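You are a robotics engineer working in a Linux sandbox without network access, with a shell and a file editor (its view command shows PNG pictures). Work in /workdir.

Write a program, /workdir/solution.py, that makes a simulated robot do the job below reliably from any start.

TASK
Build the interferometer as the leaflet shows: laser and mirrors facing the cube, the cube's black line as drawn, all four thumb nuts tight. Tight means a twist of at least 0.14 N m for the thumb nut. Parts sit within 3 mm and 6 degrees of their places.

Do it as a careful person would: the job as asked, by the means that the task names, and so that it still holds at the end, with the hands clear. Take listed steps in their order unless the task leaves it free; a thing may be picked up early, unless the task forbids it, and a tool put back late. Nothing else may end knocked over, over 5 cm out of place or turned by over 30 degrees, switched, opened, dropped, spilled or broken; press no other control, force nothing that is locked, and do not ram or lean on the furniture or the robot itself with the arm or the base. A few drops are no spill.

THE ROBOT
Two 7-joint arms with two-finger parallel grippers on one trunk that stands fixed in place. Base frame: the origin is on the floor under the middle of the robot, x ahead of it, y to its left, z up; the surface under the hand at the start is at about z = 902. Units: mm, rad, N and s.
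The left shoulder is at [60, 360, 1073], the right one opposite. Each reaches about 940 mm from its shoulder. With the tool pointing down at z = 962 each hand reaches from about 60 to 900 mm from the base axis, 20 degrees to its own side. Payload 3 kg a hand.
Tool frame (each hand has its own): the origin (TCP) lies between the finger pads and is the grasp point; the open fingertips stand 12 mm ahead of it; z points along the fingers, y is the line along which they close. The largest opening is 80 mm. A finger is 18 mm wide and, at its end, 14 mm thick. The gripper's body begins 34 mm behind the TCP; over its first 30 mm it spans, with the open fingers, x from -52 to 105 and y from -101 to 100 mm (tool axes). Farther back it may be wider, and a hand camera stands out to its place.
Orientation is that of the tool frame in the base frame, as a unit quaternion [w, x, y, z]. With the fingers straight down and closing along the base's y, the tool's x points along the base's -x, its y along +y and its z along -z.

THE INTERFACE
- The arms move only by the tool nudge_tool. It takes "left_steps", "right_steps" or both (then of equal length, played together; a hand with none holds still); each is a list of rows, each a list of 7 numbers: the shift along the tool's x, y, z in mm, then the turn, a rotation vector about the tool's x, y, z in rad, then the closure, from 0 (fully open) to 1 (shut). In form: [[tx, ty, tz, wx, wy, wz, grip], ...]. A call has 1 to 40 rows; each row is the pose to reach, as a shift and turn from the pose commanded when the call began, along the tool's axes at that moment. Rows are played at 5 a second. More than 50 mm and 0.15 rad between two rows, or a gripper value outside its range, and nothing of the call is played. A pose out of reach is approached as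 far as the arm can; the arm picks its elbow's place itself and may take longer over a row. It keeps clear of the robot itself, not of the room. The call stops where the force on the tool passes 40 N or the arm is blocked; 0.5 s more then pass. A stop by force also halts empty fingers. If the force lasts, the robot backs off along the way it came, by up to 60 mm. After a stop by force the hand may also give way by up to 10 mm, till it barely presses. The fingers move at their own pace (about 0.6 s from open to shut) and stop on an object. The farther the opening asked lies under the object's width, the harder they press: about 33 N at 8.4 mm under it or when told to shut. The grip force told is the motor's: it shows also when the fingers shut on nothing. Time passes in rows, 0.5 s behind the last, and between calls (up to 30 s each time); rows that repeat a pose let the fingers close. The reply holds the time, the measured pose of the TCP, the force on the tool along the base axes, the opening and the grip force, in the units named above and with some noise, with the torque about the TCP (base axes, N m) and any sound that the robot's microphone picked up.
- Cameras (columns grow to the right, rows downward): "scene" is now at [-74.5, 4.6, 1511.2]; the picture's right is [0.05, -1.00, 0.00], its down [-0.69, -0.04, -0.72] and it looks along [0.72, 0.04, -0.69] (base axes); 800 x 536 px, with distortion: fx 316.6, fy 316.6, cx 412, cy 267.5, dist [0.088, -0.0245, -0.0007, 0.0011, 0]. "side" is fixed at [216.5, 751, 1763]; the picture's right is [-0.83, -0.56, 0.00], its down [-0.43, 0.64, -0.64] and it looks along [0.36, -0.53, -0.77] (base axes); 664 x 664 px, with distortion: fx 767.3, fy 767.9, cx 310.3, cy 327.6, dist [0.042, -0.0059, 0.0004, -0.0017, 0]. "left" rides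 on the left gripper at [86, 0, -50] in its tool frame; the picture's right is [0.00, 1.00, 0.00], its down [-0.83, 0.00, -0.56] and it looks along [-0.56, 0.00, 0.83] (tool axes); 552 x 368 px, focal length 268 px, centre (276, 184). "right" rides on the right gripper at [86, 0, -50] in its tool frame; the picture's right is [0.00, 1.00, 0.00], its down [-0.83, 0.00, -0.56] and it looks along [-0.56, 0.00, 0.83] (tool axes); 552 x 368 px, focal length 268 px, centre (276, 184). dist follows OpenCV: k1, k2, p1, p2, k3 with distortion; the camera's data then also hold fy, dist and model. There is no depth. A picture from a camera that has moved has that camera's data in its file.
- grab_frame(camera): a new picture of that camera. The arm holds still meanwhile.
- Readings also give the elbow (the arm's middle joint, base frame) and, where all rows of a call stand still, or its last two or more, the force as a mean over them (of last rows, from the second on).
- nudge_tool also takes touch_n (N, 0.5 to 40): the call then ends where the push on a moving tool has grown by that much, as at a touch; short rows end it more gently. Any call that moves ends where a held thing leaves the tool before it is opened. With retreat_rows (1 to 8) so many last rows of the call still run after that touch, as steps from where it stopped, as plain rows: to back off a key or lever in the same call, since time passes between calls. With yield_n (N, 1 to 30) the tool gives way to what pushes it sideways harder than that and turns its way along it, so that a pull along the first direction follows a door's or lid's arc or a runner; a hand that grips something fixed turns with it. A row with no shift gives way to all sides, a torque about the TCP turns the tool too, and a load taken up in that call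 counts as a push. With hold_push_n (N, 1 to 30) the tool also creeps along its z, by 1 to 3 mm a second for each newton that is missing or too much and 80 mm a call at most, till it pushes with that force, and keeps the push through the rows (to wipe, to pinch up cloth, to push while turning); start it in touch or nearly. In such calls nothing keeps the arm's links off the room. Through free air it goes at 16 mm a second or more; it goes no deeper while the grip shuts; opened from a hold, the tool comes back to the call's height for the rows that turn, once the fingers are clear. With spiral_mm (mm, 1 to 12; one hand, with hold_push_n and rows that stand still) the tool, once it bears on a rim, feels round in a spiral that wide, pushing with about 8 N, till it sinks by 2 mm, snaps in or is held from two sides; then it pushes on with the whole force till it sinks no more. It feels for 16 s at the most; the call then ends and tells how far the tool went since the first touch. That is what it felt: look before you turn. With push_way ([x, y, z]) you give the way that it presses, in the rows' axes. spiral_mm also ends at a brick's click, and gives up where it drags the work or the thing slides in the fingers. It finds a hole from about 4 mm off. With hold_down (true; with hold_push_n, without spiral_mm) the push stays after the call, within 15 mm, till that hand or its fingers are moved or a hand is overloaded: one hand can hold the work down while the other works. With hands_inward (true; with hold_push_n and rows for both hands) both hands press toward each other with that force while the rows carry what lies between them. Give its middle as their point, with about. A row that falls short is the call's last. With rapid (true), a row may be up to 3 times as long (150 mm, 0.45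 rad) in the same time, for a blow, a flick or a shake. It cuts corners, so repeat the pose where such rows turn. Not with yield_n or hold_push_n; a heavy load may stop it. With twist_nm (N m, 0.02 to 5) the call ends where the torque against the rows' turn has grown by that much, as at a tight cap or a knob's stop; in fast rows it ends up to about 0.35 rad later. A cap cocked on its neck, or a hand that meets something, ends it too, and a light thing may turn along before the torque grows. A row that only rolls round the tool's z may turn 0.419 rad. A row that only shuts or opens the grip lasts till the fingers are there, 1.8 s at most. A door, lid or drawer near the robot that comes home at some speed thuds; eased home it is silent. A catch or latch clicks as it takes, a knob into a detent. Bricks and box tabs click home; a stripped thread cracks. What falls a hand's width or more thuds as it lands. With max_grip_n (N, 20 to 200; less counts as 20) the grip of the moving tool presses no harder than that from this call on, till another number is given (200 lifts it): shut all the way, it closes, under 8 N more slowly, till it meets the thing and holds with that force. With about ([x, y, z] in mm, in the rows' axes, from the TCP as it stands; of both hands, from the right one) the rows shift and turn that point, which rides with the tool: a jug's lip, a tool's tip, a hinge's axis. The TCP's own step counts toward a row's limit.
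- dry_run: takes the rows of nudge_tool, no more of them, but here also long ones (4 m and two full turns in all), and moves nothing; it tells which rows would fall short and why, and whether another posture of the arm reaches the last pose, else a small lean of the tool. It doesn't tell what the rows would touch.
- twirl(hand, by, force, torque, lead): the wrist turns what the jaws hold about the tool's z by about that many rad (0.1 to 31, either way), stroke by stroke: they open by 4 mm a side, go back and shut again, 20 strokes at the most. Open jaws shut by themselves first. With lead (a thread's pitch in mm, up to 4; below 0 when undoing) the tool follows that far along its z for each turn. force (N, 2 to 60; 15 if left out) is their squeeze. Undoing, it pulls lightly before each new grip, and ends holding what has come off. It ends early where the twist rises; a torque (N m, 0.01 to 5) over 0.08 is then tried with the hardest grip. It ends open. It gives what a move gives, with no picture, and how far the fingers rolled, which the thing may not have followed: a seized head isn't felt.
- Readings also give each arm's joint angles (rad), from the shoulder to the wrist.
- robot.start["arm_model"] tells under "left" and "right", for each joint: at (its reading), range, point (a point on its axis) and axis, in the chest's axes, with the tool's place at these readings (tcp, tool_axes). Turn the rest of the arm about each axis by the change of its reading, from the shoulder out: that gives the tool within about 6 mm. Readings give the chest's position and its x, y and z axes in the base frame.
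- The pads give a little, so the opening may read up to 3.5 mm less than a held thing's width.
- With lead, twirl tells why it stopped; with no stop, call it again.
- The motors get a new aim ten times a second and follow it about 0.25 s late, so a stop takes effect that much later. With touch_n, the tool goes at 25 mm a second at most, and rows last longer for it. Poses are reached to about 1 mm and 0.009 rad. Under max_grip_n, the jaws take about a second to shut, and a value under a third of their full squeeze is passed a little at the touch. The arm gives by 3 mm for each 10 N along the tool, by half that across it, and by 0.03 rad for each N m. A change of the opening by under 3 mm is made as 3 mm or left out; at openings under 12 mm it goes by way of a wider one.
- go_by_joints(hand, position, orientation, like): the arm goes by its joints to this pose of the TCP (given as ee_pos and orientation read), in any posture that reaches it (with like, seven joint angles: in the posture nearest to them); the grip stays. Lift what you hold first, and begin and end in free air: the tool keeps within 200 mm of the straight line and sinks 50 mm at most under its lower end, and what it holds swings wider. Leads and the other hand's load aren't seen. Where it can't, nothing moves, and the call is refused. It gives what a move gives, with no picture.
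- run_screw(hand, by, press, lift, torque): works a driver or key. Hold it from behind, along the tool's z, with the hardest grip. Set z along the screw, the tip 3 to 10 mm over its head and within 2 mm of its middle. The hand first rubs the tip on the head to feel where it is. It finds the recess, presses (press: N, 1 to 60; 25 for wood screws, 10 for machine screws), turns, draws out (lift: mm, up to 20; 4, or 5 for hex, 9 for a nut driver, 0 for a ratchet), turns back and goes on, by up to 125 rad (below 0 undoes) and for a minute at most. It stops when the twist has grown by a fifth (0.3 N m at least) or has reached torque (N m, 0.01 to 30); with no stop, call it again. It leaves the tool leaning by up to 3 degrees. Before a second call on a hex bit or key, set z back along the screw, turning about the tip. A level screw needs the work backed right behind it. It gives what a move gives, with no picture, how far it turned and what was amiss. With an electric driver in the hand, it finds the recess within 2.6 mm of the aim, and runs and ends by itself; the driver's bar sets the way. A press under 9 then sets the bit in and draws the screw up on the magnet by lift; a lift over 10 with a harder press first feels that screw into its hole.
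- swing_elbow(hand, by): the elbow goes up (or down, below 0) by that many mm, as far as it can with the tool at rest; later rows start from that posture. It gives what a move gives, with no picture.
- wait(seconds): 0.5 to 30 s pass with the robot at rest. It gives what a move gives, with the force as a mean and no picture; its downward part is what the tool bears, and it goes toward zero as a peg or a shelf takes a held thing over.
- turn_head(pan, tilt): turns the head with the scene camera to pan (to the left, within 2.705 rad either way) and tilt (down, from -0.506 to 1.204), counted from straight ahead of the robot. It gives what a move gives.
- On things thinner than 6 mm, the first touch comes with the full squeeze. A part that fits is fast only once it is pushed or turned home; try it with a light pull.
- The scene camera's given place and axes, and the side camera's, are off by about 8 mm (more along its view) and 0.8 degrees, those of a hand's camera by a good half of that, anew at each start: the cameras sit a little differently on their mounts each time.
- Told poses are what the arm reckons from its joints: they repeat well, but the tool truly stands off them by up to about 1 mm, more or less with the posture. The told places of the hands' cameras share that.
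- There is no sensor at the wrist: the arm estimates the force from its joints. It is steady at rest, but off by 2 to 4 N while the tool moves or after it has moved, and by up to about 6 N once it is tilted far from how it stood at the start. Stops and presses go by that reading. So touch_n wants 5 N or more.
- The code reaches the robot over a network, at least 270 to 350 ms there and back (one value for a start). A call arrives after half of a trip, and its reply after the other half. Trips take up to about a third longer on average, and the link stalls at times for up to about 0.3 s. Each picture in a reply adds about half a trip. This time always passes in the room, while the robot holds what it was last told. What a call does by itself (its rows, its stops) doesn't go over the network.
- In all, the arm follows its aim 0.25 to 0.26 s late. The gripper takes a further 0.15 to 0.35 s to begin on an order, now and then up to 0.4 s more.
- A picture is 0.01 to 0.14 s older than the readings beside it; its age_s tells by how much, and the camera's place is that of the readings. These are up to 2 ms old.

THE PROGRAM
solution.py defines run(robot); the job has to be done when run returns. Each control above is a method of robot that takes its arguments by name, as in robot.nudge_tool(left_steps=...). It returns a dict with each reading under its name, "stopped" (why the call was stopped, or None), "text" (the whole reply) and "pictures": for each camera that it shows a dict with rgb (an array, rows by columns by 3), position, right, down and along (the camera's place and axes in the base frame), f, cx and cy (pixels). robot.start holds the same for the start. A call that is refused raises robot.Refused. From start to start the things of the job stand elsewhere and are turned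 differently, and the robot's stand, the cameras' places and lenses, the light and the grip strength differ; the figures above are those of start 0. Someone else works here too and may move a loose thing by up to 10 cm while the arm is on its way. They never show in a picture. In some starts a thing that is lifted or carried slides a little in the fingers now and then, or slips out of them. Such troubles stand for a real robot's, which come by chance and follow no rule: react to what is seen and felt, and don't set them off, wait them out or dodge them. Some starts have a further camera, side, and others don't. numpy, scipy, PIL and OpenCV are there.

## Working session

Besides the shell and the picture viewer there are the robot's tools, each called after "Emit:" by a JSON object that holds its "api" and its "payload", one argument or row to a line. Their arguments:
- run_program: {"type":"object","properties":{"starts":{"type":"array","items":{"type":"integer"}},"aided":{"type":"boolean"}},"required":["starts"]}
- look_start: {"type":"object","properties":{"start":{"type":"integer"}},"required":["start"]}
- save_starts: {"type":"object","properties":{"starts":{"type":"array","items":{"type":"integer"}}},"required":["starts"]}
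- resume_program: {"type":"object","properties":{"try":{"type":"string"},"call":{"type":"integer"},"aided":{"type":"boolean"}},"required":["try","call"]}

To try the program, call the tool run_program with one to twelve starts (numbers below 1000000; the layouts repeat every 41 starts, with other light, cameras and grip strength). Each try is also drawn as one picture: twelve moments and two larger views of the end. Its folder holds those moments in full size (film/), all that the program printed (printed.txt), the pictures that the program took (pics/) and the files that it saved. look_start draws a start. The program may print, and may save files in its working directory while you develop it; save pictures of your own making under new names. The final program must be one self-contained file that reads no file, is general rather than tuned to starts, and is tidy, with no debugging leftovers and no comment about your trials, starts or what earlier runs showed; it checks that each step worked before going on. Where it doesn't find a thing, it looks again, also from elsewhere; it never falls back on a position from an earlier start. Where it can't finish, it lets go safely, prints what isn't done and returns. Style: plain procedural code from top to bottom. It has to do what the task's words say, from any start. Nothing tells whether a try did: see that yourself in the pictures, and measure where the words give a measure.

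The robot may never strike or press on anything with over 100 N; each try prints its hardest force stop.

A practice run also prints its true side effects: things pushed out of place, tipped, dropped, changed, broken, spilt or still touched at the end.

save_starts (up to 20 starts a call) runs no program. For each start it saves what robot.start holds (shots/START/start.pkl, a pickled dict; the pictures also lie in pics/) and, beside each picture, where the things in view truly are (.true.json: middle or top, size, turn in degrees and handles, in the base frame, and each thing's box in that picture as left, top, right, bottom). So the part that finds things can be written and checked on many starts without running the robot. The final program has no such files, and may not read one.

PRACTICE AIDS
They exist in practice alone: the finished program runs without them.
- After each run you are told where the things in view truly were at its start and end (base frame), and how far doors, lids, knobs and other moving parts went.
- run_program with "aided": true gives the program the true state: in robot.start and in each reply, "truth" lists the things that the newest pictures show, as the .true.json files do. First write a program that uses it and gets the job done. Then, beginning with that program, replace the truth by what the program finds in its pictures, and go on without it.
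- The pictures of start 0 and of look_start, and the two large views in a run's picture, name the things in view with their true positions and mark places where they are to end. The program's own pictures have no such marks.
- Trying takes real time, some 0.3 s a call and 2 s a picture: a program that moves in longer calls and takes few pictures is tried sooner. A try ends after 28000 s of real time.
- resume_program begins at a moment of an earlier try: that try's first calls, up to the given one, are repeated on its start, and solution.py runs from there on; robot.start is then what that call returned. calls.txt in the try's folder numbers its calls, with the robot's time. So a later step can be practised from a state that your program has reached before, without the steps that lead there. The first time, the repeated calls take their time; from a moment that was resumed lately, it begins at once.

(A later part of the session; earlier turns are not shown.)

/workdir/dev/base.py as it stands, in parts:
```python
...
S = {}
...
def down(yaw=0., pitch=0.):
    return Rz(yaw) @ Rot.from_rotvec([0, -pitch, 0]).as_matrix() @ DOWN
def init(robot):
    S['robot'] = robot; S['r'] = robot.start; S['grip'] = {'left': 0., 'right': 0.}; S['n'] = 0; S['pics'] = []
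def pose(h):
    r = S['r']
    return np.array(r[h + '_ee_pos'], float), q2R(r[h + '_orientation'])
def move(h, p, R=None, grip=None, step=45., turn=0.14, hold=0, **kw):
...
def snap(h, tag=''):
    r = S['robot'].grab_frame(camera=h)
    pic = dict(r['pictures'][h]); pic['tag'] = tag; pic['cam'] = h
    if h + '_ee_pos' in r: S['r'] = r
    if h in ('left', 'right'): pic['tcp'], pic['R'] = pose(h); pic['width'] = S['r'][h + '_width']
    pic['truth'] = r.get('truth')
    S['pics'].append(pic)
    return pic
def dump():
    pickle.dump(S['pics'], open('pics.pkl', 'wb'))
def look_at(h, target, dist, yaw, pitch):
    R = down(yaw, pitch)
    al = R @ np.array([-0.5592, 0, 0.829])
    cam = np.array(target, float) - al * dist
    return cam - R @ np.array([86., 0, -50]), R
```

Emit:
{"api": "run_program", "payload": {
  "starts": [0],
  "aided": true
}}

```text
start 0: the program ran to its end; ended at 35 s after 33 calls; force stops 0; side effects: none; picture: runs/004_start0/film.png
truly, at the start (base frame, mm): cell mount middle [403.0, -149.0, 922.0], turned -177.0 degrees; cell mount middle [541.0, -441.0, 924.0], turned -156.0 degrees; mirror cell middle [705.0, -363.0, 933.0], turned -89.0 degrees; mirror cell middle [707.0, -418.0, 933.0], turned -89.0 degrees; lens cell middle [704.0, -308.0, 933.0], turned -89.0 degrees; lens holder middle [372.0, 424.0, 922.0], turned -154.0 degrees; prism table middle [380.0, 207.0, 916.0], turned -71.0 degrees; splitter cube middle [409.0, 90.0, 913.0], turned -68.0 degrees; viewing screen middle [626.0, 445.0, 936.0], turned 63.0 degrees; laser riser middle [748.0, 455.0, 917.0], turned 99.0 degrees; laser head middle [640.0, 316.0, 916.0], turned 67.0 degrees; clamp bridge middle [549.0, 236.0, 920.0], turned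 154.0 degrees; thumb nut middle [363.0, -213.0, 910.0], turned 71.0 degrees; thumb nut middle [543.0, -258.0, 912.0], turned -81.0 degrees; thumb nut middle [663.0, -215.0, 912.0], turned -99.0 degrees; thumb nut middle [369.0, -322.0, 910.0], turned 7.0 degrees
truly, at the end (base frame, mm): cell mount middle [403.0, -149.0, 922.0], turned -177.0 degrees; cell mount middle [541.0, -441.0, 924.0], turned -156.0 degrees; mirror cell middle [705.0, -363.0, 933.0], turned -89.0 degrees; mirror cell middle [707.0, -418.0, 933.0], turned -89.0 degrees; lens cell middle [704.0, -308.0, 933.0], turned -89.0 degrees; lens holder middle [372.0, 424.0, 922.0], turned -154.0 degrees; prism table middle [380.0, 207.0, 916.0], turned -71.0 degrees; splitter cube middle [409.0, 90.0, 913.0], turned -68.0 degrees; viewing screen middle [626.0, 445.0, 936.0], turned 63.0 degrees; laser riser middle [748.0, 455.0, 917.0], turned 99.0 degrees; laser head middle [640.0, 316.0, 916.0], turned 67.0 degrees; clamp bridge middle [549.0, 236.0, 920.0], turned 154.0 degrees; thumb nut middle [363.0, -213.0, 910.0], turned 71.0 degrees; thumb nut middle [543.0, -258.0, 912.0], turned -81.0 degrees; thumb nut middle [663.0, -215.0, 912.0], turned -99.0 degrees; thumb nut middle [369.0, -322.0, 910.0], turned 7.0 degrees
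] err [ 0.9 -0.7 -0.8] [-0.0025 -0.0027 -0.0068] F [0.0, -1.4, 1.5] w 80.0 None [] t 14.9
[ 821.58537251   80.         1077.1561256 ]
move left [ 821.6   80.  1077.2] err [-0.2  0.8 -0.2] [0.0005 0.0017 0.0063] F [-1.0, 0.0, 0.5] w 80.0 None [] t 16.6
[ 821.58537251    0.         1077.1561256 ]
move left [ 821.6    0.  1077.2] err [0.7 0.1 1.1] [ 0.0025 -0.0007  0.0068] F [-1.1, 0.9, 0.3] w 80.0 None [] t 18.4
[ 821.58537251  -80.         1077.1561256 ]
move left [ 821.6  -80.  1077.2] err [-1.8 23.9 -1.1] [-0.001  -0.0027 -0.0044] F [0.5, -0.4, 1.6] w 80.0 None [] t 20.4
[ 821.58537251 -160.         1077.1561256 ]
move left [ 821.6 -160.  1077.2] err [ -2.8 101.   -1. ] [-0.001  -0.0027 -0.0044] F [-1.0, 0.0, 1.0] w 80.0 None [] t 22.3
[ 785.83537251  160.         1012.1561256 ]
move left [ 785.8  160.  1012.2] err [-0.1 -0.1 -0.3] [-0.0044 -0.0027 -0.0073] F [-0.3, -0.1, 1.0] w 80.0 None [] t 25.3
[ 785.83537251   80.         1012.1561256 ]
move left [ 785.8   80.  1012.2] err [ 1.   0.8 -0.6] [0.0049 0.0017 0.0053] F [-0.9, -0.9, 1.1] w 80.0 None [] t 27.7
[ 785.83537251    0.         1012.1561256 ]
move left [ 785.8    0.  1012.2] err [0.2 0.9 0.3] [-0.0039  0.0036 -0.001 ] F [-0.5, 1.5, 1.2] w 80.0 None [] t 29.4
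[ 785.83537251  -80.         1012.1561256 ]
move left [ 785.8  -80.  1012.2] err [-0.3 -0.2  0.6] [ 0.0034 -0.0007  0.0029] F [-0.4, 0.7, 1.3] w 80.0 None [] t 31.1
[ 785.83537251 -160.         1012.1561256 ]
move left [ 785.8 -160.  1012.2] err [-2.1 32.  -1.2] [ 0.0019 -0.0027  0.0005] F [-1.3, 0.8, 1.6] w 80.0 None [] t 33.9
time: 33.9
left_ee_pos: [783.7, -128.0, 1011.0]
left_orientation: [0.239, 0.0, 0.971, 0.001]
left_ft_force: [-1.3, 0.8, 1.6]
left_wrist_torque: [0.09, -0.03, 0.09]
left_width: 80.0
left_grasp_force: 0.0
left_joint angles: [0.693, 1.194, -0.171, 0.466, -0.147, 1.105, 0.7]
left_elbow: [317.9, 164.2, 1114.0]
left hand out of reach, approached as far as the arm can: row 2 (row 2: the arm is stretched; short by 33.0 mm and 0.0 rad)
right_ee_pos: [450.1, -449.8, 1230.0]
right_orientation: [0.0, 0.0, 1.0, 0.0]
right_ft_force: [-0.3, 1.6, -0.3]
right_wrist_torque: [-0.31, -0.01, -0.06]
right_width: 80.0
right_grasp_force: 0.0
right_joint angles: [-0.052, -0.501, -0.133, 2.159, -0.065, 1.48, -0.164]
right_elbow: [-21.1, -367.1, 1389.2]
left joints allow a turn about the tool's z of: [4.363, -1.396]
chest position: [-0.1, 0.2, 1073.0]
chest axes: [[1.0, 0.0, 0.0], [0.0, 1.0, 0.0], [0.0, 0.0, 1.0]]
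head pan, tilt: [0.052, 0.768]
```

```bash
cd /workdir; ls runs/004_start0 runs/004_start0/pics; head -c 1500 runs/004_start0/calls.txt; python3 - <<'EOF'
import pickle, numpy as np, cv2
P=pickle.load(open('runs/004_start0/pics.pkl','rb'))
print(P[0]['truth'])
cv2.imwrite('v/a.png', cv2.resize(P[0]['rgb'][::-1,::-1,::-1],None,fx=3,fy=3,interpolation=cv2.INTER_CUBIC))
for r in range(3):
    ims=[cv2.resize(P[1+r*5+i]['rgb'][::-1,::-1,::-1][60:],None,fx=1.8,fy=1.8,interpolation=cv2.INTER_CUBIC) for i in (0,1,2,4)]
    cv2.imwrite(f'v/r{r}.png', np.vstack([np.hstack(ims[:2]),np.hstack(ims[2:])]))
EOF
```

```text
runs/004_start0:
calls.txt
film
film.png
pics
pics.pkl
printed.txt
solution.py

runs/004_start0/pics:
000_left.json
000_left.png
000_right.json
000_right.png
000_scene.json
000_scene.png
000_side.json
000_side.png
003_left.json
003_left.png
006_left.json
006_left.png
008_left.json
008_left.png
010_left.json
010_left.png
013_left.json
013_left.png
015_left.json
015_left.png
017_left.json
017_left.png
020_left.json
020_left.png
022_left.json
022_left.png
024_left.json
024_left.png
027_left.json
027_left.png
029_left.json
029_left.png
032_left.json
032_left.png
034_left.json
034_left.png
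036_left.json
036_left.png
039_left.json
039_left.png
1 1.5 s nudge_tool
2 3.4 s nudge_tool
3 3.7 s grab_frame
4 5.9 s nudge_tool
5 6.2 s grab_frame
6 7.8 s nudge_tool
7 8.1 s grab_frame
8 9.6 s nudge_tool
9 9.9 s grab_frame
10 11.2 s nudge_tool
11 11.5 s grab_frame
12 12.7 s nudge_tool
13 13.0 s grab_frame
14 14.9 s nudge_tool
15 15.2 s grab_frame
16 16.6 s nudge_tool
17 17.0 s grab_frame
18 18.4 s nudge_tool
19 18.6 s grab_frame
20 20.4 s nudge_tool
21 20.7 s grab_frame
22 22.3 s nudge_tool
23 22.6 s grab_frame
24 25.3 s nudge_tool
25 25.6 s grab_frame
26 27.7 s nudge_tool
27 28.1 s grab_frame
28 29.4 s nudge_tool
29 29.7 s grab_frame
30 31.1 s nudge_tool
31 31.4 s grab_frame
32 33.9 s nudge_tool
33 34.2 s grab_frame
[{'name': 'cell mount', 'centre': [403.0, -149.0, 922.0], 'size': [75.0, 48.0, 45.0], 'yaw': -177.0, 'tilt': 0, 'foot_top_z': [900.0, 945.0]}, {'name': 'cell mount', 'centre': [541.0, -441.0, 924.0], 'size': [75.0, 48.0, 45.0], 'yaw': -156.0, 'tilt': 0, 'foot_top_z': [902.0, 947.0]}, {'name': 'mirror cell', 'centre': [705.0, -363.0, 933.0], 'size': [9.0, 40.0, 54.0], 'yaw': -89.0, 'tilt': 0, 'foot_top_z': [906.0, 960.0]}, {'name': 'mirror cell', 'centre': [707.0, -418.0, 933.0], 'size': [9.0, 40.0, 54.0], 'yaw': -89.0, 'tilt': 0, 'foot_top_z': [906.0, 960.0]}, {'name': 'lens cell', 'centre': [704.0, -308.0, 933.0], 'size': [9.0, 40.0, 54.0], 'yaw': -89.0, 'tilt': 0, 'foot_top_z': [906.0, 960.0]}, {'name': 'lens holder', 'centre': [372.0, 424.0, 922.0], 'size': [24.0, 48.0, 45.0], 'yaw': -154.0, 'tilt': 0, 'foot_top_z': [900.0, 945.0]}, {'name': 'prism table', 'centre': [380.0, 207.0, 916.0], 'size': [33.0, 54.0, 32.0], 'yaw': -71.0, 'tilt': 0, 'foot_top_z': [900.0, 932.0]}, {'name': 'splitter cube', 'centre': [409.0, 90.0, 913.0], 'size': [25.0, 25.0, 25.0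], 'yaw': -68.0, 'tilt': 0, 'foot_top_z': [900.0, 925.0]}, {'name': 'viewing screen', 'centre': [626.0, 445.0, 936.0], 'size': [80.0, 24.0, 68.0], 'yaw': 63.0, 'tilt': 2, 'foot_top_z': [900.0, 971.0]}, {'name': 'laser riser', 'centre': [748.0, 455.0, 917.0], 'size': [72.0, 59.0, 31.0], 'yaw': 99.0, 'tilt': 2, 'foot_top_z': [900.0, 934.0]}, {'name': 'laser head', 'centre': [640.0, 316.0, 916.0], 'size': [72.0, 28.0, 28.0], 'yaw': 67.0, 'tilt': 0, 'foot_top_z': [902.0, 930.0]}, {'name': 'clamp bridge', 'centre': [549.0, 236.0, 920.0], 'size': [18.0, 62.0, 36.0], 'yaw': 154.0, 'tilt': 0, 'foot_top_z': [902.0, 938.0]}, {'name': 'thumb nut', 'centre': [363.0, -213.0, 910.0], 'size': [22.0, 22.0, 21.0], 'yaw': 71.0, 'tilt': 0, 'foot_top_z': [900.0, 921.0]}, {'name': 'thumb nut', 'centre': [543.0, -258.0, 912.0], 'size': [22.0, 22.0, 21.0], 'yaw': -81.0, 'tilt': 0, 'foot_top_z': [902.0, 923.0]}, {'name': 'thumb nut', 'centre': [663.0, -215.0, 912.0], 'size': [22.0, 22.0, 21.0], 'yaw': -99.0, 'tilt': 0, 'foot_top_z': [902.0, 923.0]}, {'name': 'thumb nut', 'centre': [369.0, -322.0, 910.0], 'size': [22.0, 22.0, 21.0], 'yaw': 7.0, 'tilt': 0, 'foot_top_z': [900.0, 921.0]}]
```

View /workdir/v/a.png

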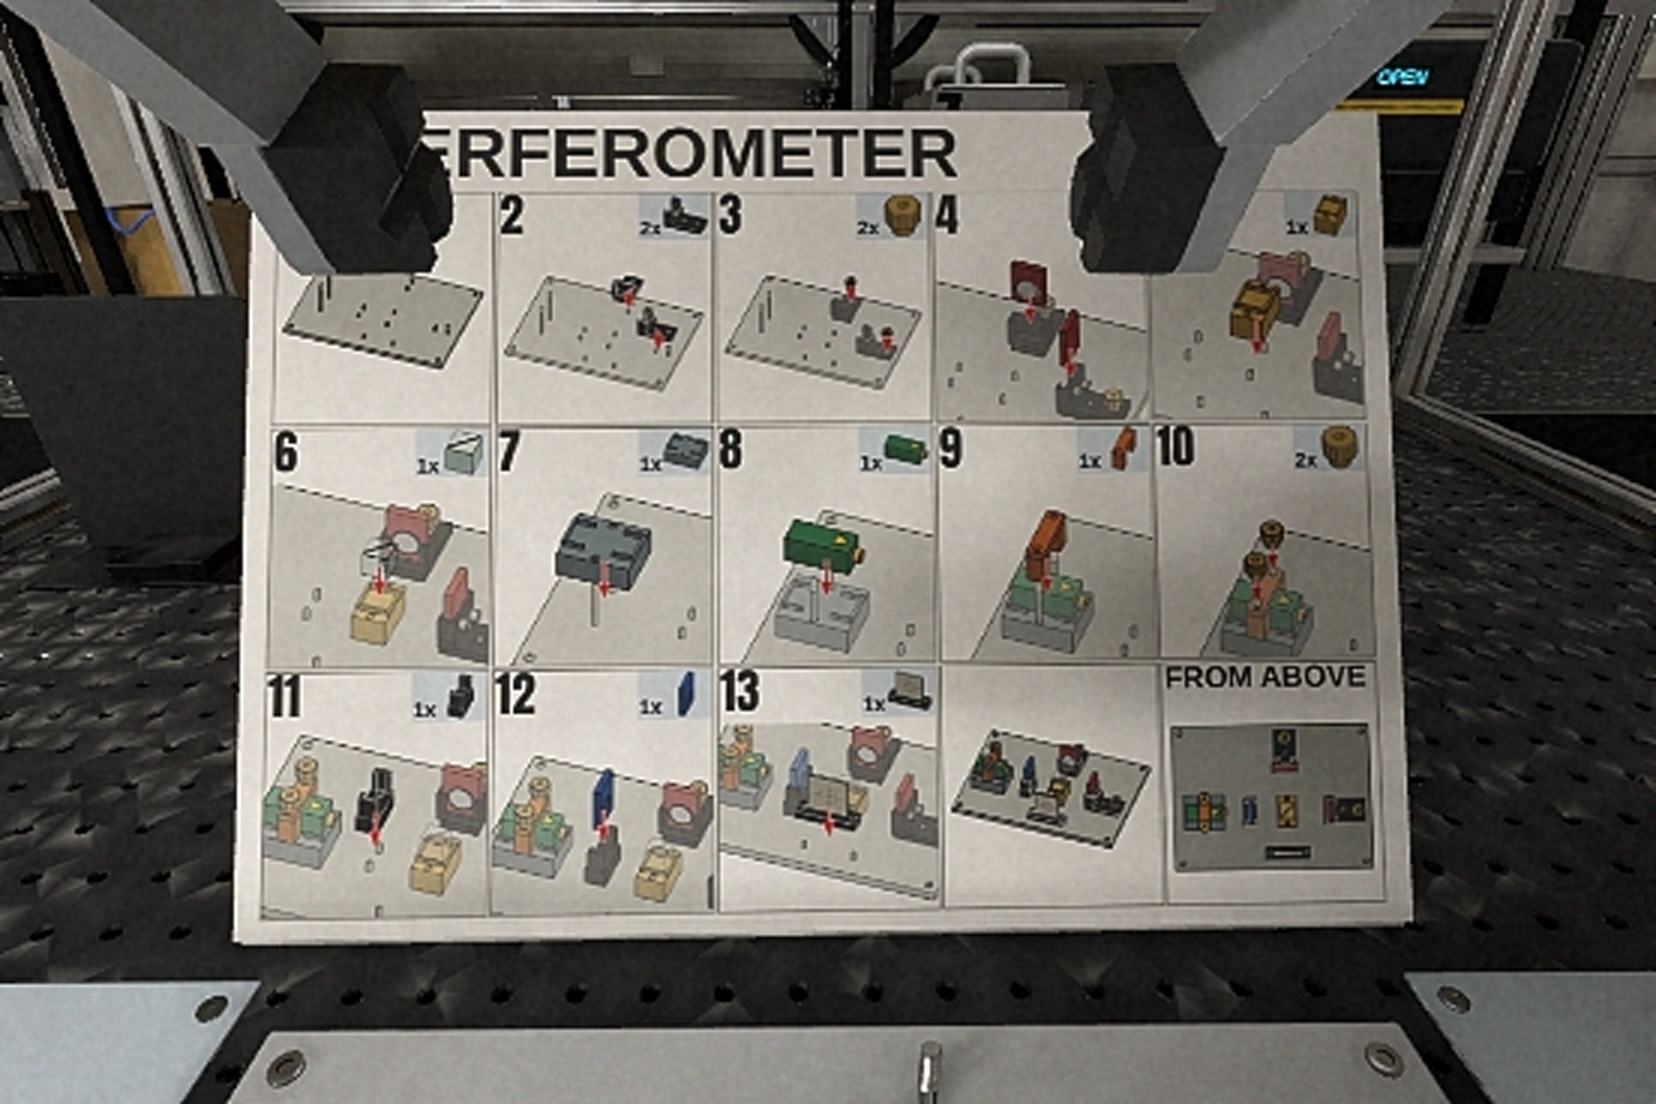

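View /workdir/v/r0.png

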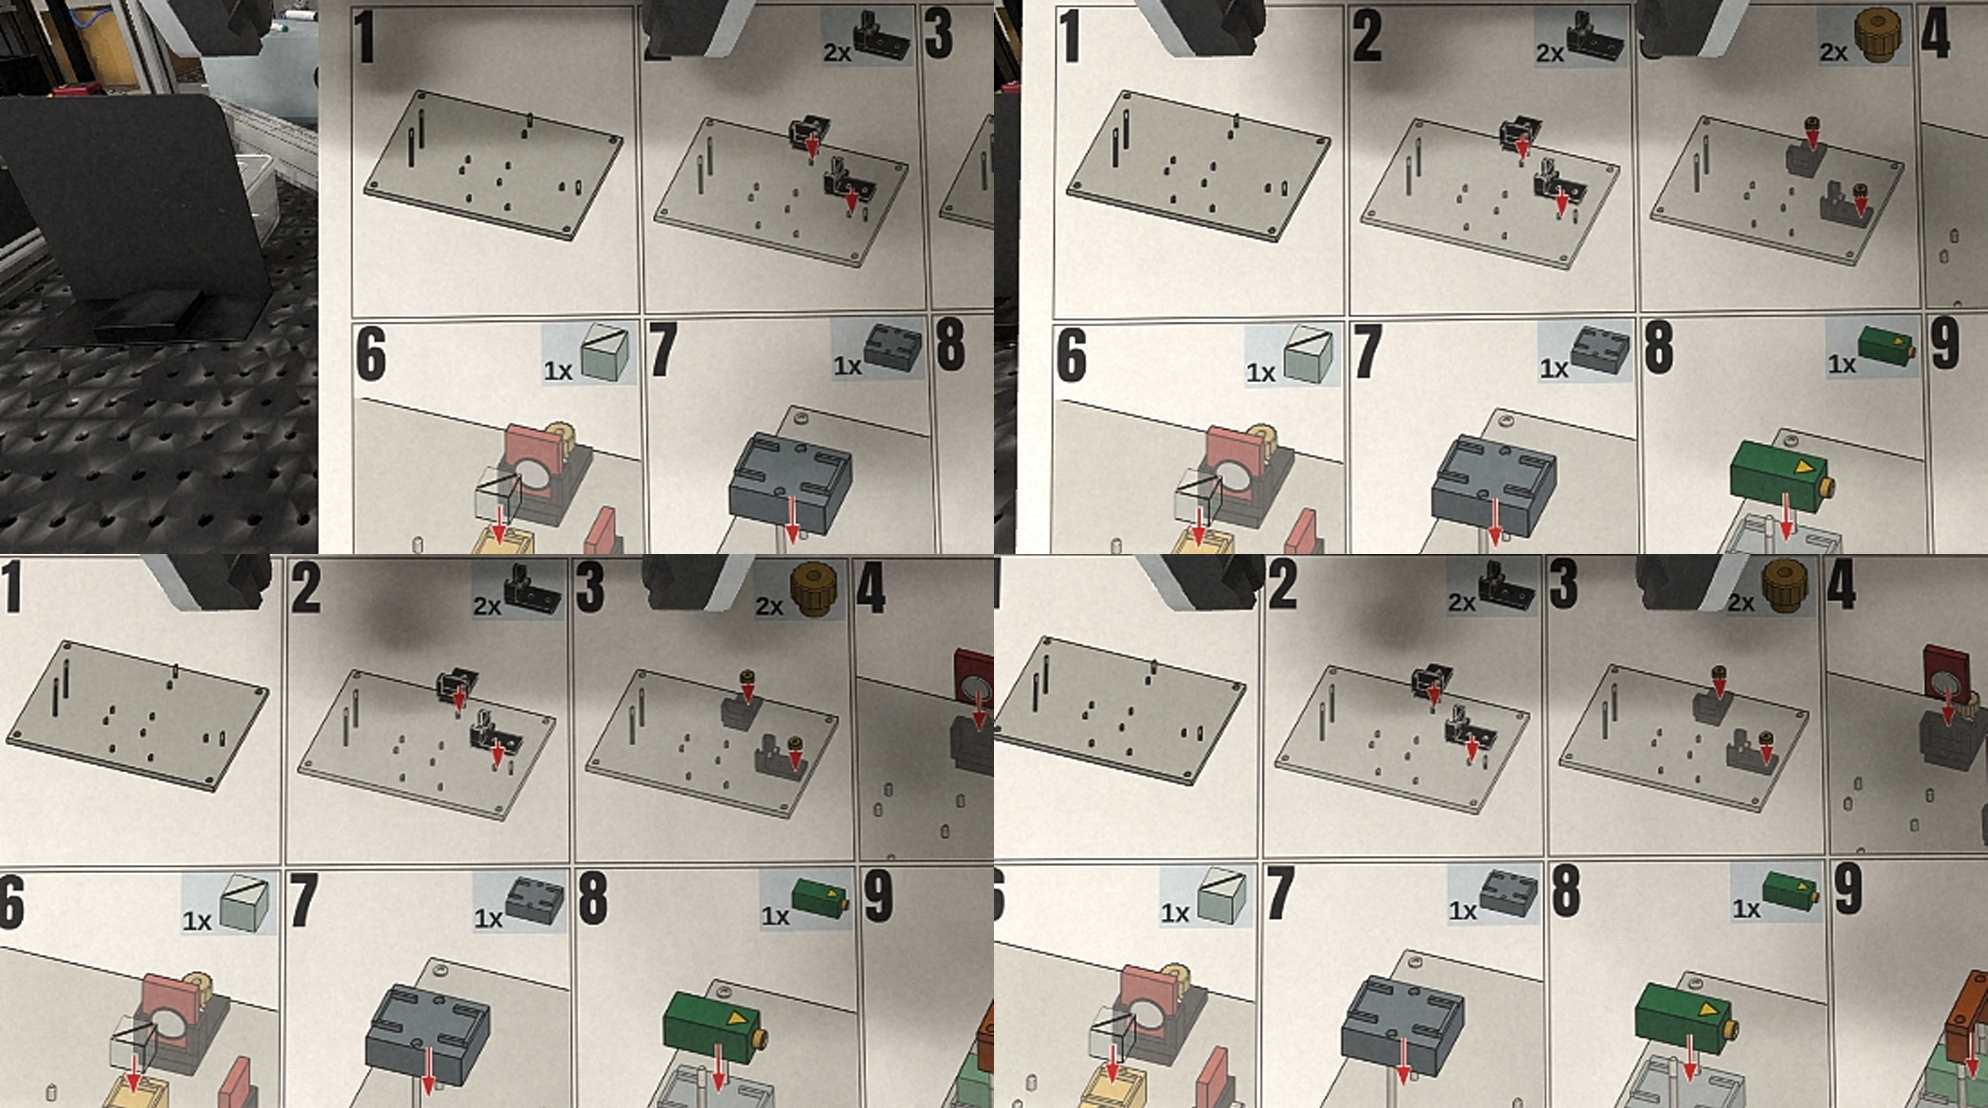

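```bash
cd /workdir; python3 - <<'EOF'
import pickle, numpy as np, cv2
P=pickle.load(open('runs/004_start0/pics.pkl','rb'))
ims=[cv2.resize(P[i]['rgb'][::-1,::-1,::-1][60:330],None,fx=2.6,fy=2.6,interpolation=cv2.INTER_CUBIC) for i in (12,15)]
cv2.imwrite('v/a.png', np.vstack(ims))
EOF
```

```text
(no output)
```

View /workdir/v/a.png

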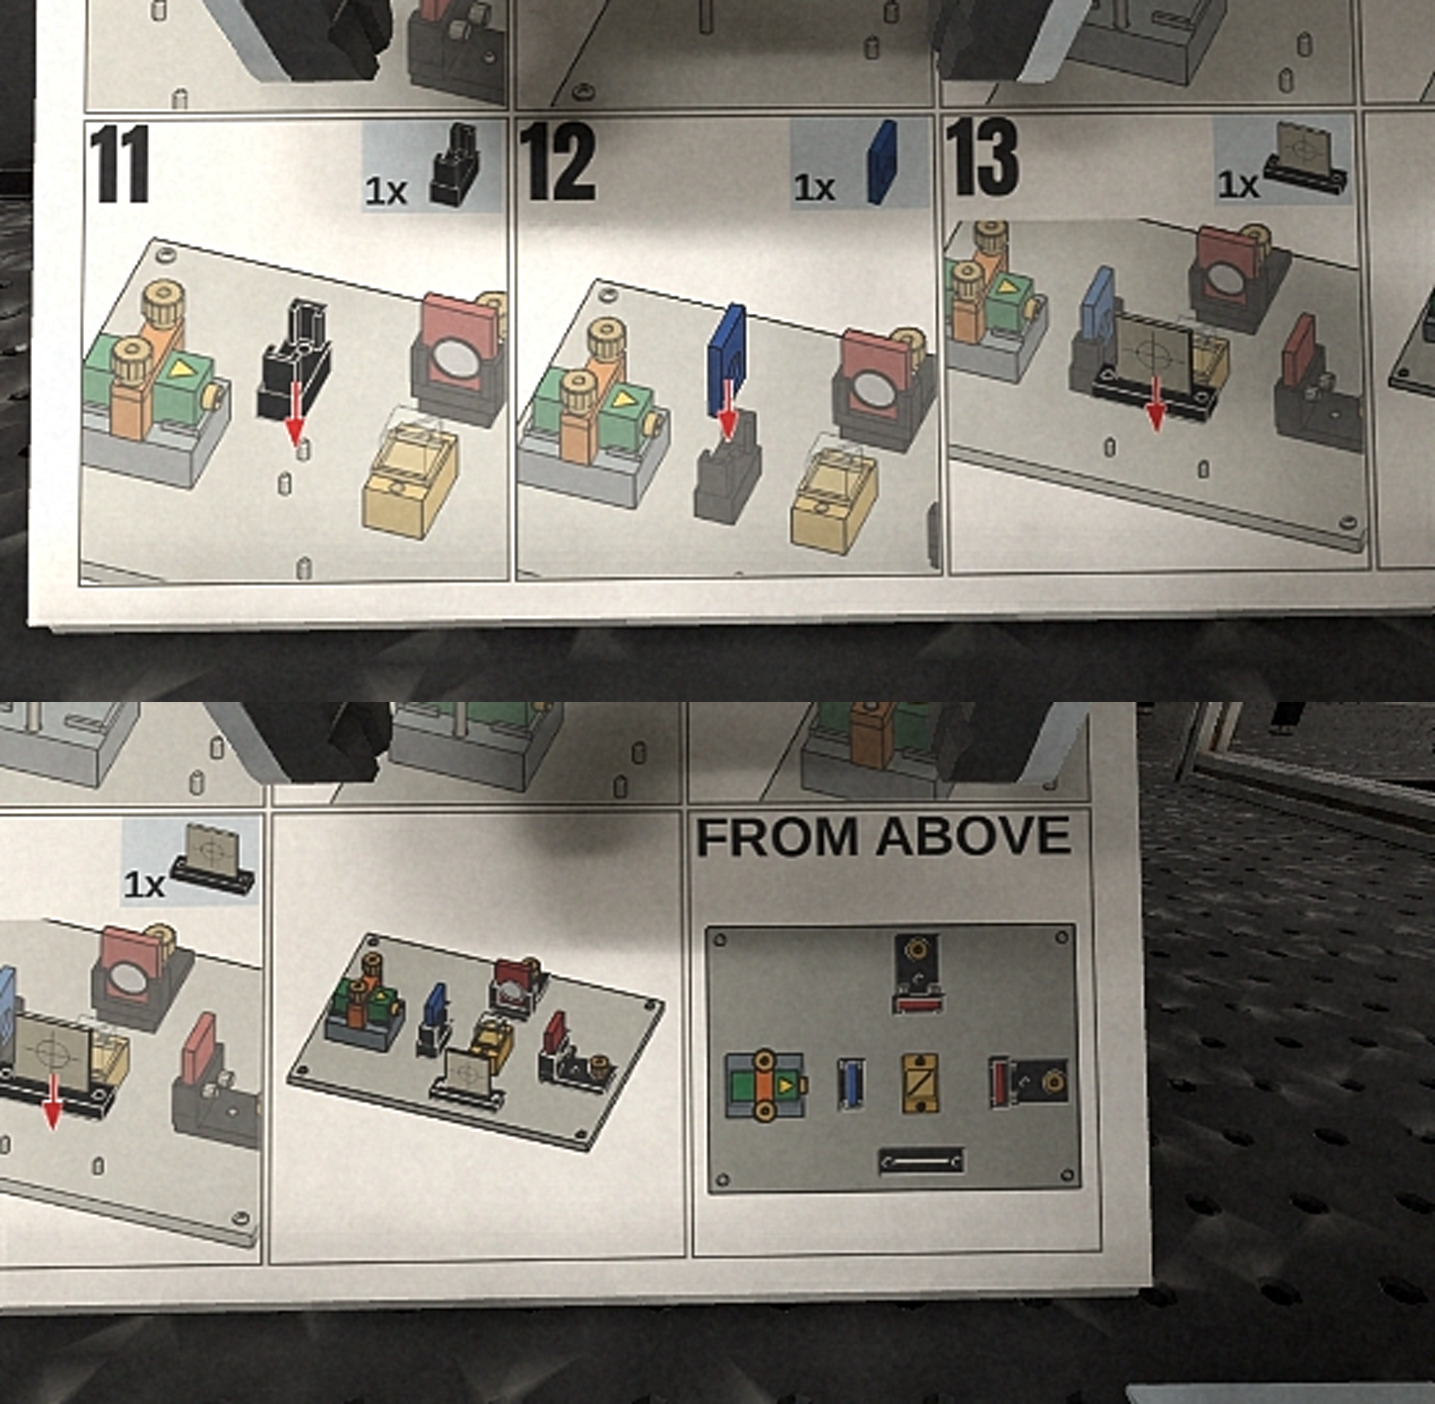

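```bash
cd /workdir; python3 - <<'EOF'
import json, numpy as np, glob
from collections import defaultdict
D=defaultdict(list)
for s in range(30):
    best=[]
    for c in ('scene','side','left','right'):
        try: t=json.load(open(f'shots/{s}/pics/000_{c}.true.json'))['things']
        except: continue
        for x in t:
            if not any(x['name']==b['name'] and x['centre']==b['centre'] for b in best): best.append(x)
    if len(best)!=16: print(s,len(best))
    for x in best: D[x['name']].append(x['centre']+[x['yaw'],x['tilt']]+x['size'])
    C=np.array([b['centre'][:2] for b in best if 'cell' not in b['name'] or 'mount' in b['name']]); d=np.linalg.norm(C[:,None]-C[None],axis=2)+np.eye(len(C))*999
    print(s, round(d.min()), [(x['centre'],x['yaw']) for x in best if x['name'] in('mirror cell','lens cell')])
for k,v in D.items():
    v=np.array(v); print(k, v.min(0), v.max(0))
EOF
cat dev/base.py > solution.py; cat >> solution.py <<'EOF'
def safe_move(h, p, R):
    p0, R0 = pose(h)
    y0 = S.setdefault('yaw', {}).get(h, 0.)
    move(h, p, R)
def view(h, tgt, dist, yaw, pitch, tag):
    p, R = look_at(h, tgt, dist, yaw, pitch)
    y0 = S.setdefault('yaw', {}).get(h, 0.)
    p0, R0 = pose(h)
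    if np.linalg.norm(p0[:2] - p[:2]) > 15 or abs(yaw - y0) > .1:
        move(h, [p0[0], p0[1], max(p0[2], 1020)], R0)
        if abs(yaw - y0) > 2: move(h, [p0[0], p0[1], max(p0[2], 1020)], down((yaw + y0) / 2))
        move(h, [p[0], p[1], max(p[2], 1020)], R)
    S['yaw'][h] = yaw
    move(h, p, R, hold=1)
    snap(h, tag)
def run(robot):
    init(robot)
    T = robot.start['truth']
    move('right', [400, -480, 1200])
    for h, sg in (('left', -1), ('right', 1)):
        for yaw, pitch, d, tg in ((0, 0, 300, (600, 0)), (0, -.55, 260, (600, 0)), (1.2 * sg, -.3, 280, (600, 0)), (-1.2 * sg, -.3, 280, (600, 0)), (0, -.3, 200, (600, 80)), (0, -.3, 200, (600, -100)), (0, 0, 200, (660, 0)), (1.5 * sg, 0, 200, (600, 0)), (2.6 * sg, -.4, 260, (570, 0))):
            view(h, [tg[0], tg[1], 910], d, yaw, pitch, 'plate')
        seen = set()
        for t in T:
            c = np.array(t['centre'])
            if (c[1] > 0) != (h == 'left') or (t['name'] in seen and t['name'] != 'cell mount'): continue
            seen.add(t['name'])
            top = t['foot_top_z'][1]
            for yaw, pitch in ((0, -.55), (0, 0), (1.3 * sg, 0), (-1.3 * sg, 0), (2.7 * sg, -.1)):
                if yaw and abs(yaw) > 2 and c[0] > 650: continue
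                for d in range(90, 260, 5):
                    p, R = look_at(h, c, d, yaw, pitch)
                    if p[2] > max(top + 20, 992 if c[0] > 600 else 965): break
                view(h, c, d, yaw, pitch, t['name'])
        p0, R0 = pose(h)
        move(h, [p0[0], p0[1], 1100], down(S['yaw'][h] / 2))
        move(h, [400, -480 * sg, 1200], down(0))
        S['yaw'][h] = 0
    dump()
EOF
```

```text
0 75 [([705.0, -363.0, 933.0], -89.0), ([707.0, -418.0, 933.0], -89.0), ([704.0, -308.0, 933.0], -89.0)]
1 59 [([741.0, -359.0, 933.0], -86.0), ([745.0, -414.0, 933.0], -86.0), ([737.0, -305.0, 933.0], -86.0)]
2 62 [([710.0, -337.0, 933.0], -90.0), ([710.0, -392.0, 933.0], -90.0), ([710.0, -282.0, 933.0], -90.0)]
3 78 [([760.0, -187.0, 933.0], -90.0), ([760.0, -242.0, 933.0], -90.0), ([760.0, -132.0, 933.0], -90.0)]
4 66 [([721.0, -368.0, 933.0], -95.0), ([717.0, -423.0, 933.0], -95.0), ([726.0, -313.0, 933.0], -95.0)]
5 90 [([792.0, -328.0, 933.0], -87.0), ([794.0, -383.0, 933.0], -87.0), ([789.0, -274.0, 933.0], -87.0)]
6 74 [([710.0, -307.0, 933.0], -90.0), ([710.0, -362.0, 933.0], -90.0), ([710.0, -252.0, 933.0], -90.0)]
7 60 [([796.0, -266.0, 933.0], -87.0), ([798.0, -321.0, 933.0], -87.0), ([793.0, -211.0, 933.0], -87.0)]
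8 103 [([745.0, -321.0, 933.0], -93.0), ([742.0, -376.0, 933.0], -93.0), ([747.0, -266.0, 933.0], -93.0)]
9 79 [([606.0, -323.0, 933.0], -66.0), ([628.0, -373.0, 933.0], -66.0), ([583.0, -272.0, 933.0], -66.0)]
10 65 [([693.0, -361.0, 933.0], -96.0), ([687.0, -416.0, 933.0], -96.0), ([699.0, -306.0, 933.0], -96.0)]
11 77 [([668.0, -267.0, 933.0], -79.0), ([678.0, -321.0, 933.0], -79.0), ([658.0, -213.0, 933.0], -79.0)]
12 74 [([647.0, -448.0, 933.0], -95.0), ([643.0, -503.0, 933.0], -95.0), ([652.0, -393.0, 933.0], -95.0)]
13 64 [([680.0, -223.0, 933.0], -71.0), ([697.0, -275.0, 933.0], -71.0), ([662.0, -171.0, 933.0], -71.0)]
14 59 [([808.0, -366.0, 933.0], -89.0), ([809.0, -421.0, 933.0], -89.0), ([806.0, -311.0, 933.0], -89.0)]
15 67 [([661.0, -333.0, 933.0], -91.0), ([659.0, -388.0, 933.0], -91.0), ([662.0, -278.0, 933.0], -91.0)]
16 66 [([774.0, -386.0, 933.0], -82.0), ([782.0, -440.0, 933.0], -82.0), ([766.0, -332.0, 933.0], -82.0)]
17 53 [([639.0, -251.0, 933.0], -104.0), ([626.0, -305.0, 933.0], -104.0), ([653.0, -198.0, 933.0], -104.0)]
18 68 [([810.0, -337.0, 933.0], -90.0), ([810.0, -392.0, 933.0], -90.0), ([810.0, -282.0, 933.0], -90.0)]
19 75 [([692.0, -265.0, 933.0], -91.0), ([691.0, -320.0, 933.0], -91.0), ([693.0, -210.0, 933.0], -91.0)]
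20 90 [([739.0, -364.0, 933.0], -91.0), ([739.0, -419.0, 933.0], -91.0), ([740.0, -309.0, 933.0], -91.0)]
21 67 [([696.0, -214.0, 933.0], -97.0), ([689.0, -269.0, 933.0], -97.0), ([703.0, -160.0, 933.0], -97.0)]
22 91 [([749.0, -254.0, 933.0], -90.0), ([749.0, -309.0, 933.0], -90.0), ([749.0, -199.0, 933.0], -90.0)]
23 88 [([664.0, -289.0, 933.0], -88.0), ([667.0, -344.0, 933.0], -88.0), ([662.0, -234.0, 933.0], -88.0)]
24 61 [([704.0, -380.0, 933.0], -109.0), ([686.0, -432.0, 933.0], -109.0), ([721.0, -328.0, 933.0], -109.0)]
25 55 [([709.0, -264.0, 933.0], -91.0), ([708.0, -319.0, 933.0], -91.0), ([710.0, -209.0, 933.0], -91.0)]
26 73 [([729.0, -379.0, 933.0], -93.0), ([726.0, -434.0, 933.0], -93.0), ([731.0, -324.0, 933.0], -93.0)]
27 59 [([778.0, -262.0, 933.0], -89.0), ([779.0, -317.0, 933.0], -89.0), ([777.0, -207.0, 933.0], -89.0)]
28 61 [([810.0, -287.0, 933.0], -90.0), ([810.0, -342.0, 933.0], -90.0), ([810.0, -232.0, 933.0], -90.0)]
29 90 [([699.0, -184.0, 933.0], -52.0), ([732.0, -228.0, 933.0], -52.0), ([665.0, -141.0, 933.0], -52.0)]
cell mount [ 330. -540.  922. -177.    0.   75.   48.   45.] [966. 246. 924. 177.   3.  75.  48.  45.]
mirror cell [ 606. -503.  933. -109.    0.    9.   40.   54.] [ 810. -184.  933.  -52.    0.    9.   40.   54.]
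lens cell [ 583. -393.  933. -109.    0.    9.   40.   54.] [ 810. -132.  933.  -52.    0.    9.   40.   54.]
lens holder [ 372. -181.  922. -154.    0.   24.   48.   45.] [940. 543. 924. 170.   3.  24.  48.  45.]
prism table [ 336.  -63.  916. -177.    0.   33.   54.   32.] [913. 508. 918. 176.   3.  33.  54.  32.]
splitter cube [ 409.  -14.  913. -156.    0.   25.   25.   25.] [929. 655. 915. 178.   7.  25.  25.  25.]
viewing screen [ 361.   -5.  934. -176.    0.   80.   24.   68.] [895. 551. 936. 174.   2.  80.  24.  68.]
laser riser [ 379.   33.  915. -168.    0.   72.   59.   31.] [927. 525. 917. 172.   2.  72.  59.  31.]
laser head [ 351.  189.  914. -150.    0.   72.   28.   28.] [953. 558. 916. 154.   4.  72.  28.  28.]
clamp bridge [ 387.  137.  918. -179.    0.   18.   62.   36.] [917. 545. 920. 179.   2.  18.  62.  36.]
thumb nut [ 308. -568.  910. -179.    0.   22.   22.   21.] [960. 174. 912. 173.  90.  22.  22.  21.]
```

Emit:
{"api": "run_program", "payload": {
  "starts": [0],
  "aided": true
}}

```text
start 0: the program ran to its end; ended at 537 s after 335 calls; force stops 0; side effects: none; picture: runs/005_start0/film.png
truly, at the start (base frame, mm): cell mount middle [403.0, -149.0, 922.0], turned -177.0 degrees; cell mount middle [541.0, -441.0, 924.0], turned -156.0 degrees; mirror cell middle [705.0, -363.0, 933.0], turned -89.0 degrees; mirror cell middle [707.0, -418.0, 933.0], turned -89.0 degrees; lens cell middle [704.0, -308.0, 933.0], turned -89.0 degrees; lens holder middle [372.0, 424.0, 922.0], turned -154.0 degrees; prism table middle [380.0, 207.0, 916.0], turned -71.0 degrees; splitter cube middle [409.0, 90.0, 913.0], turned -68.0 degrees; viewing screen middle [626.0, 445.0, 936.0], turned 63.0 degrees; laser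 riser middle [748.0, 455.0, 917.0], turned 99.0 degrees; laser head middle [640.0, 316.0, 916.0], turned 67.0 degrees; clamp bridge middle [549.0, 236.0, 920.0], turned 154.0 degrees; thumb nut middle [363.0, -213.0, 910.0], turned 71.0 degrees; thumb nut middle [543.0, -258.0, 912.0], turned -81.0 degrees; thumb nut middle [663.0, -215.0, 912.0], turned -99.0 degrees; thumb nut middle [369.0, -322.0, 910.0], turned 7.0 degrees
truly, at the end (base frame, mm): cell mount middle [403.0, -149.0, 922.0], turned -177.0 degrees; cell mount middle [541.0, -441.0, 924.0], turned -156.0 degrees; mirror cell middle [705.0, -363.0, 933.0], turned -89.0 degrees; mirror cell middle [707.0, -418.0, 933.0], turned -89.0 degrees; lens cell middle [704.0, -308.0, 933.0], turned -89.0 degrees; lens holder middle [372.0, 424.0, 922.0], turned -154.0 degrees; prism table middle [380.0, 207.0, 916.0], turned -71.0 degrees; splitter cube middle [409.0, 90.0, 913.0], turned -68.0 degrees; viewing screen middle [626.0, 445.0, 936.0], turned 63.0 degrees; laser riser middle [748.0, 455.0, 917.0], turned 99.0 degrees; laser head middle [640.0, 316.0, 916.0], turned 67.0 degrees; clamp bridge middle [549.0, 236.0, 920.0], turned 154.0 degrees; thumb nut middle [363.0, -213.0, 910.0], turned 71.0 degrees; thumb nut middle [543.0, -258.0, 912.0], turned -81.0 degrees; thumb nut middle [663.0, -215.0, 912.0], turned -99.0 degrees; thumb nut middle [369.0, -322.0, 910.0], turned 7.0 degrees
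020. ] err [-0.   0.1 -0.2] [0.     0.     0.0002] F [-1.7, 0.6, -0.6] w 80.0 None [] t 493.1
move right [ 706.8 -318.1  994.9] err [-0.  -0.1  0.2] [0.    0.    0.003] F [-0.8, 0.5, -0.6] w 80.0 None [] t 494.3
move right [ 706.8 -318.2 1020. ] err [ 0.1 -0.1 -1.3] [0. 0. 0.] F [0.5, 0.5, -0.1] w 80.0 None [] t 495.8
move right [ 403.9 -213.  1020. ] err [-0.3  0.5  0.2] [-0.0049 -0.0033 -0.0028] F [1.0, 1.4, 0.3] w 80.0 None [] t 498.6
move right [ 403.9 -213.   967.3] err [0.7 0.4 0.8] [0.0025 0.0011 0.0014] F [0.2, 0.7, 1.1] w 80.0 None [] t 500.0
move right [ 404.6 -212.6 1020. ] err [-0.6 -0.2  0.2] [ 0.0019 -0.0019 -0.0005] F [-1.4, 2.6, 0.5] w 80.0 None [] t 501.7
move right [ 376.3 -213.  1020. ] err [ 0.4  0.3 -0.1] [-0.002  0.002 -0.004] F [-1.3, 1.9, 0.6] w 80.0 None [] t 503.6
move right [ 376.3 -213.   967.8] err [-0.1  0.4 -0.5] [-0.002  0.004 -0.004] F [-0.5, 0.0, 1.3] w 80.0 None [] t 505.1
move right [ 376.2 -212.6 1020. ] err [-0.8 -0.3 -0.2] [ 0.    -0.002  0.01 ] F [-1.2, 1.6, -0.2] w 80.0 None [] t 506.8
move right [ 366.6 -200.2 1020. ] err [0.7 0.1 0.4] [ 0.0016  0.0012 -0.0002] F [-0.1, 1.8, -0.8] w 80.0 None [] t 509.6
move right [ 366.6 -200.2  967.8] err [-0.3  0.2 -0.3] [ 0.0012 -0.0016 -0.003 ] F [-0.4, 1.2, 0.5] w 80.0 None [] t 511.1
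move right [ 366.3 -200.  1020. ] err [-0.2  0.   0.2] [ 0.0012 -0.0016 -0.    ] F [-1.2, 1.0, -1.7] w 80.0 None [] t 512.8
move right [ 366.3 -200.  1020. ] err [ 0.6  0.  -0.4] [-0.004  0.     0.002] F [-1.2, 1.0, 0.7] w 80.0 None [] t 515.7
move right [ 366.6 -225.8 1020. ] err [-0.7  0.1  0.4] [-0.0004  0.0028 -0.0098] F [-0.2, 2.8, 0.6] w 80.0 None [] t 518.5
move right [ 366.6 -225.8  967.8] err [ 0.6 -0.4 -0.1] [-0.0004  0.0028  0.003 ] F [0.4, 1.2, 1.5] w 80.0 None [] t 520.0
move right [ 367.2 -226.2 1020. ] err [-0.4 -0.1  0.4] [ 0.0036 -0.0052 -0.    ] F [-0.4, 0.0, 0.5] w 80.0 None [] t 521.6
move right [ 367.2 -226.2 1020. ] err [-0.2  0.  -0.1] [0.0012 0.0026 0.0049] F [-0.9, 1.2, -0.7] w 80.0 None [] t 525.5
move right [ 345.8 -204.9 1020. ] err [ 0.3  0.9 -0.7] [-0.0023  0.0001  0.0035] F [0.7, 1.6, -0.6] w 80.0 None [] t 529.3
move right [ 345.8 -204.9  966.2] err [-0.1 -0.9  0.6] [-0.0017  0.0019 -0.0009] F [-0.8, 1.7, 1.0] w 80.0 None [] t 530.8
move right [ 345.7 -205.8 1100. ] err [-0.2 -0.1  0.1] [ 0.0034 -0.0075 -0.0058] F [-0.6, 0.4, 1.1] w 80.0 None [] t 534.1
move right [ 400 -480 1200] err [0.8 0.4 0.1] [ 0.004  0.002 -0.004] F [-0.3, 1.4, -0.8] w 80.0 None [] t 536.9
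```

```bash
cd /workdir; python3 - <<'EOF'
import json, numpy as np, glob
from collections import defaultdict
D=defaultdict(list)
for s in range(30):
    best=[]
    for c in ('scene','side','left','right'):
        t=json.load(open(f'shots/{s}/pics/000_{c}.true.json'))['things']
        for x in t:
            if not any(x['name']==b['name'] and x['centre']==b['centre'] for b in best): best.append(x)
    for x in best:
        if x['tilt']>4: print(s,x)
import pickle, cv2
P=pickle.load(open('runs/005_start0/pics.pkl','rb'))
print([(i,p['tag']) for i,p in enumerate(P)])
ims=[p['rgb'][...,::-1] for p in P[:9]]
cv2.imwrite('v/a.png', np.vstack([np.hstack(ims[i*3:i*3+3]) for i in range(3)]))
EOF
```

```text
1 {'name': 'splitter cube', 'centre': [814.0, 350.0, 914.0], 'size': [25.0, 25.0, 25.0], 'yaw': 88.0, 'tilt': 7, 'foot_top_z': [900.0, 928.0], 'box': [220, 211, 235, 224]}
2 {'name': 'thumb nut', 'centre': [467.0, -184.0, 911.0], 'size': [22.0, 22.0, 21.0], 'yaw': -13.0, 'tilt': 90, 'foot_top_z': [897.0, 924.0], 'box': [469, 279, 481, 290]}
14 {'name': 'splitter cube', 'centre': [557.0, 396.0, 914.0], 'size': [25.0, 25.0, 25.0], 'yaw': 165.0, 'tilt': 5, 'foot_top_z': [900.0, 928.0], 'box': [238, 270, 255, 283]}
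20 {'name': 'thumb nut', 'centre': [616.0, -199.0, 911.0], 'size': [22.0, 22.0, 21.0], 'yaw': -42.0, 'tilt': 9, 'foot_top_z': [899.0, 924.0], 'box': [465, 230, 473, 240]}
29 {'name': 'thumb nut', 'centre': [764.0, -47.0, 912.0], 'size': [22.0, 22.0, 21.0], 'yaw': -16.0, 'tilt': 16, 'foot_top_z': [898.0, 926.0], 'box': [449, 230, 457, 237]}
[(0, 'plate'), (1, 'plate'), (2, 'plate'), (3, 'plate'), (4, 'plate'), (5, 'plate'), (6, 'plate'), (7, 'plate'), (8, 'plate'), (9, 'lens holder'), (10, 'lens holder'), (11, 'lens holder'), (12, 'lens holder'), (13, 'lens holder'), (14, 'prism table'), (15, 'prism table'), (16, 'prism table'), (17, 'prism table'), (18, 'prism table'), (19, 'splitter cube'), (20, 'splitter cube'), (21, 'splitter cube'), (22, 'splitter cube'), (23, 'splitter cube'), (24, 'viewing screen'), (25, 'viewing screen'), (26, 'viewing screen'), (27, 'viewing screen'), (28, 'viewing screen'), (29, 'laser riser'), (30, 'laser riser'), (31, 'laser riser'), (32, 'laser riser'), (33, 'laser head'), (34, 'laser head'), (35, 'laser head'), (36, 'laser head'), (37, 'laser head'), (38, 'clamp bridge'), (39, 'clamp bridge'), (40, 'clamp bridge'), (41, 'clamp bridge'), (42, 'clamp bridge'), (43, 'plate'), (44, 'plate'), (45, 'plate'), (46, 'plate'), (47, 'plate'), (48, 'plate'), (49, 'plate'), (50, 'plate'), (51, 'plate'), (52, 'cell mount'), (53, 'cell mount'), (54, 'cell mount'), (55, 'cell mount'), (56, 'cell mount'), (57, 'cell mount'), (58, 'cell mount'), (59, 'cell mount'), (60, 'cell mount'), (61, 'cell mount'), (62, 'mirror cell'), (63, 'mirror cell'), (64, 'mirror cell'), (65, 'mirror cell'), (66, 'lens cell'), (67, 'lens cell'), (68, 'lens cell'), (69, 'lens cell'), (70, 'thumb nut'), (71, 'thumb nut'), (72, 'thumb nut'), (73, 'thumb nut'), (74, 'thumb nut')]
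```

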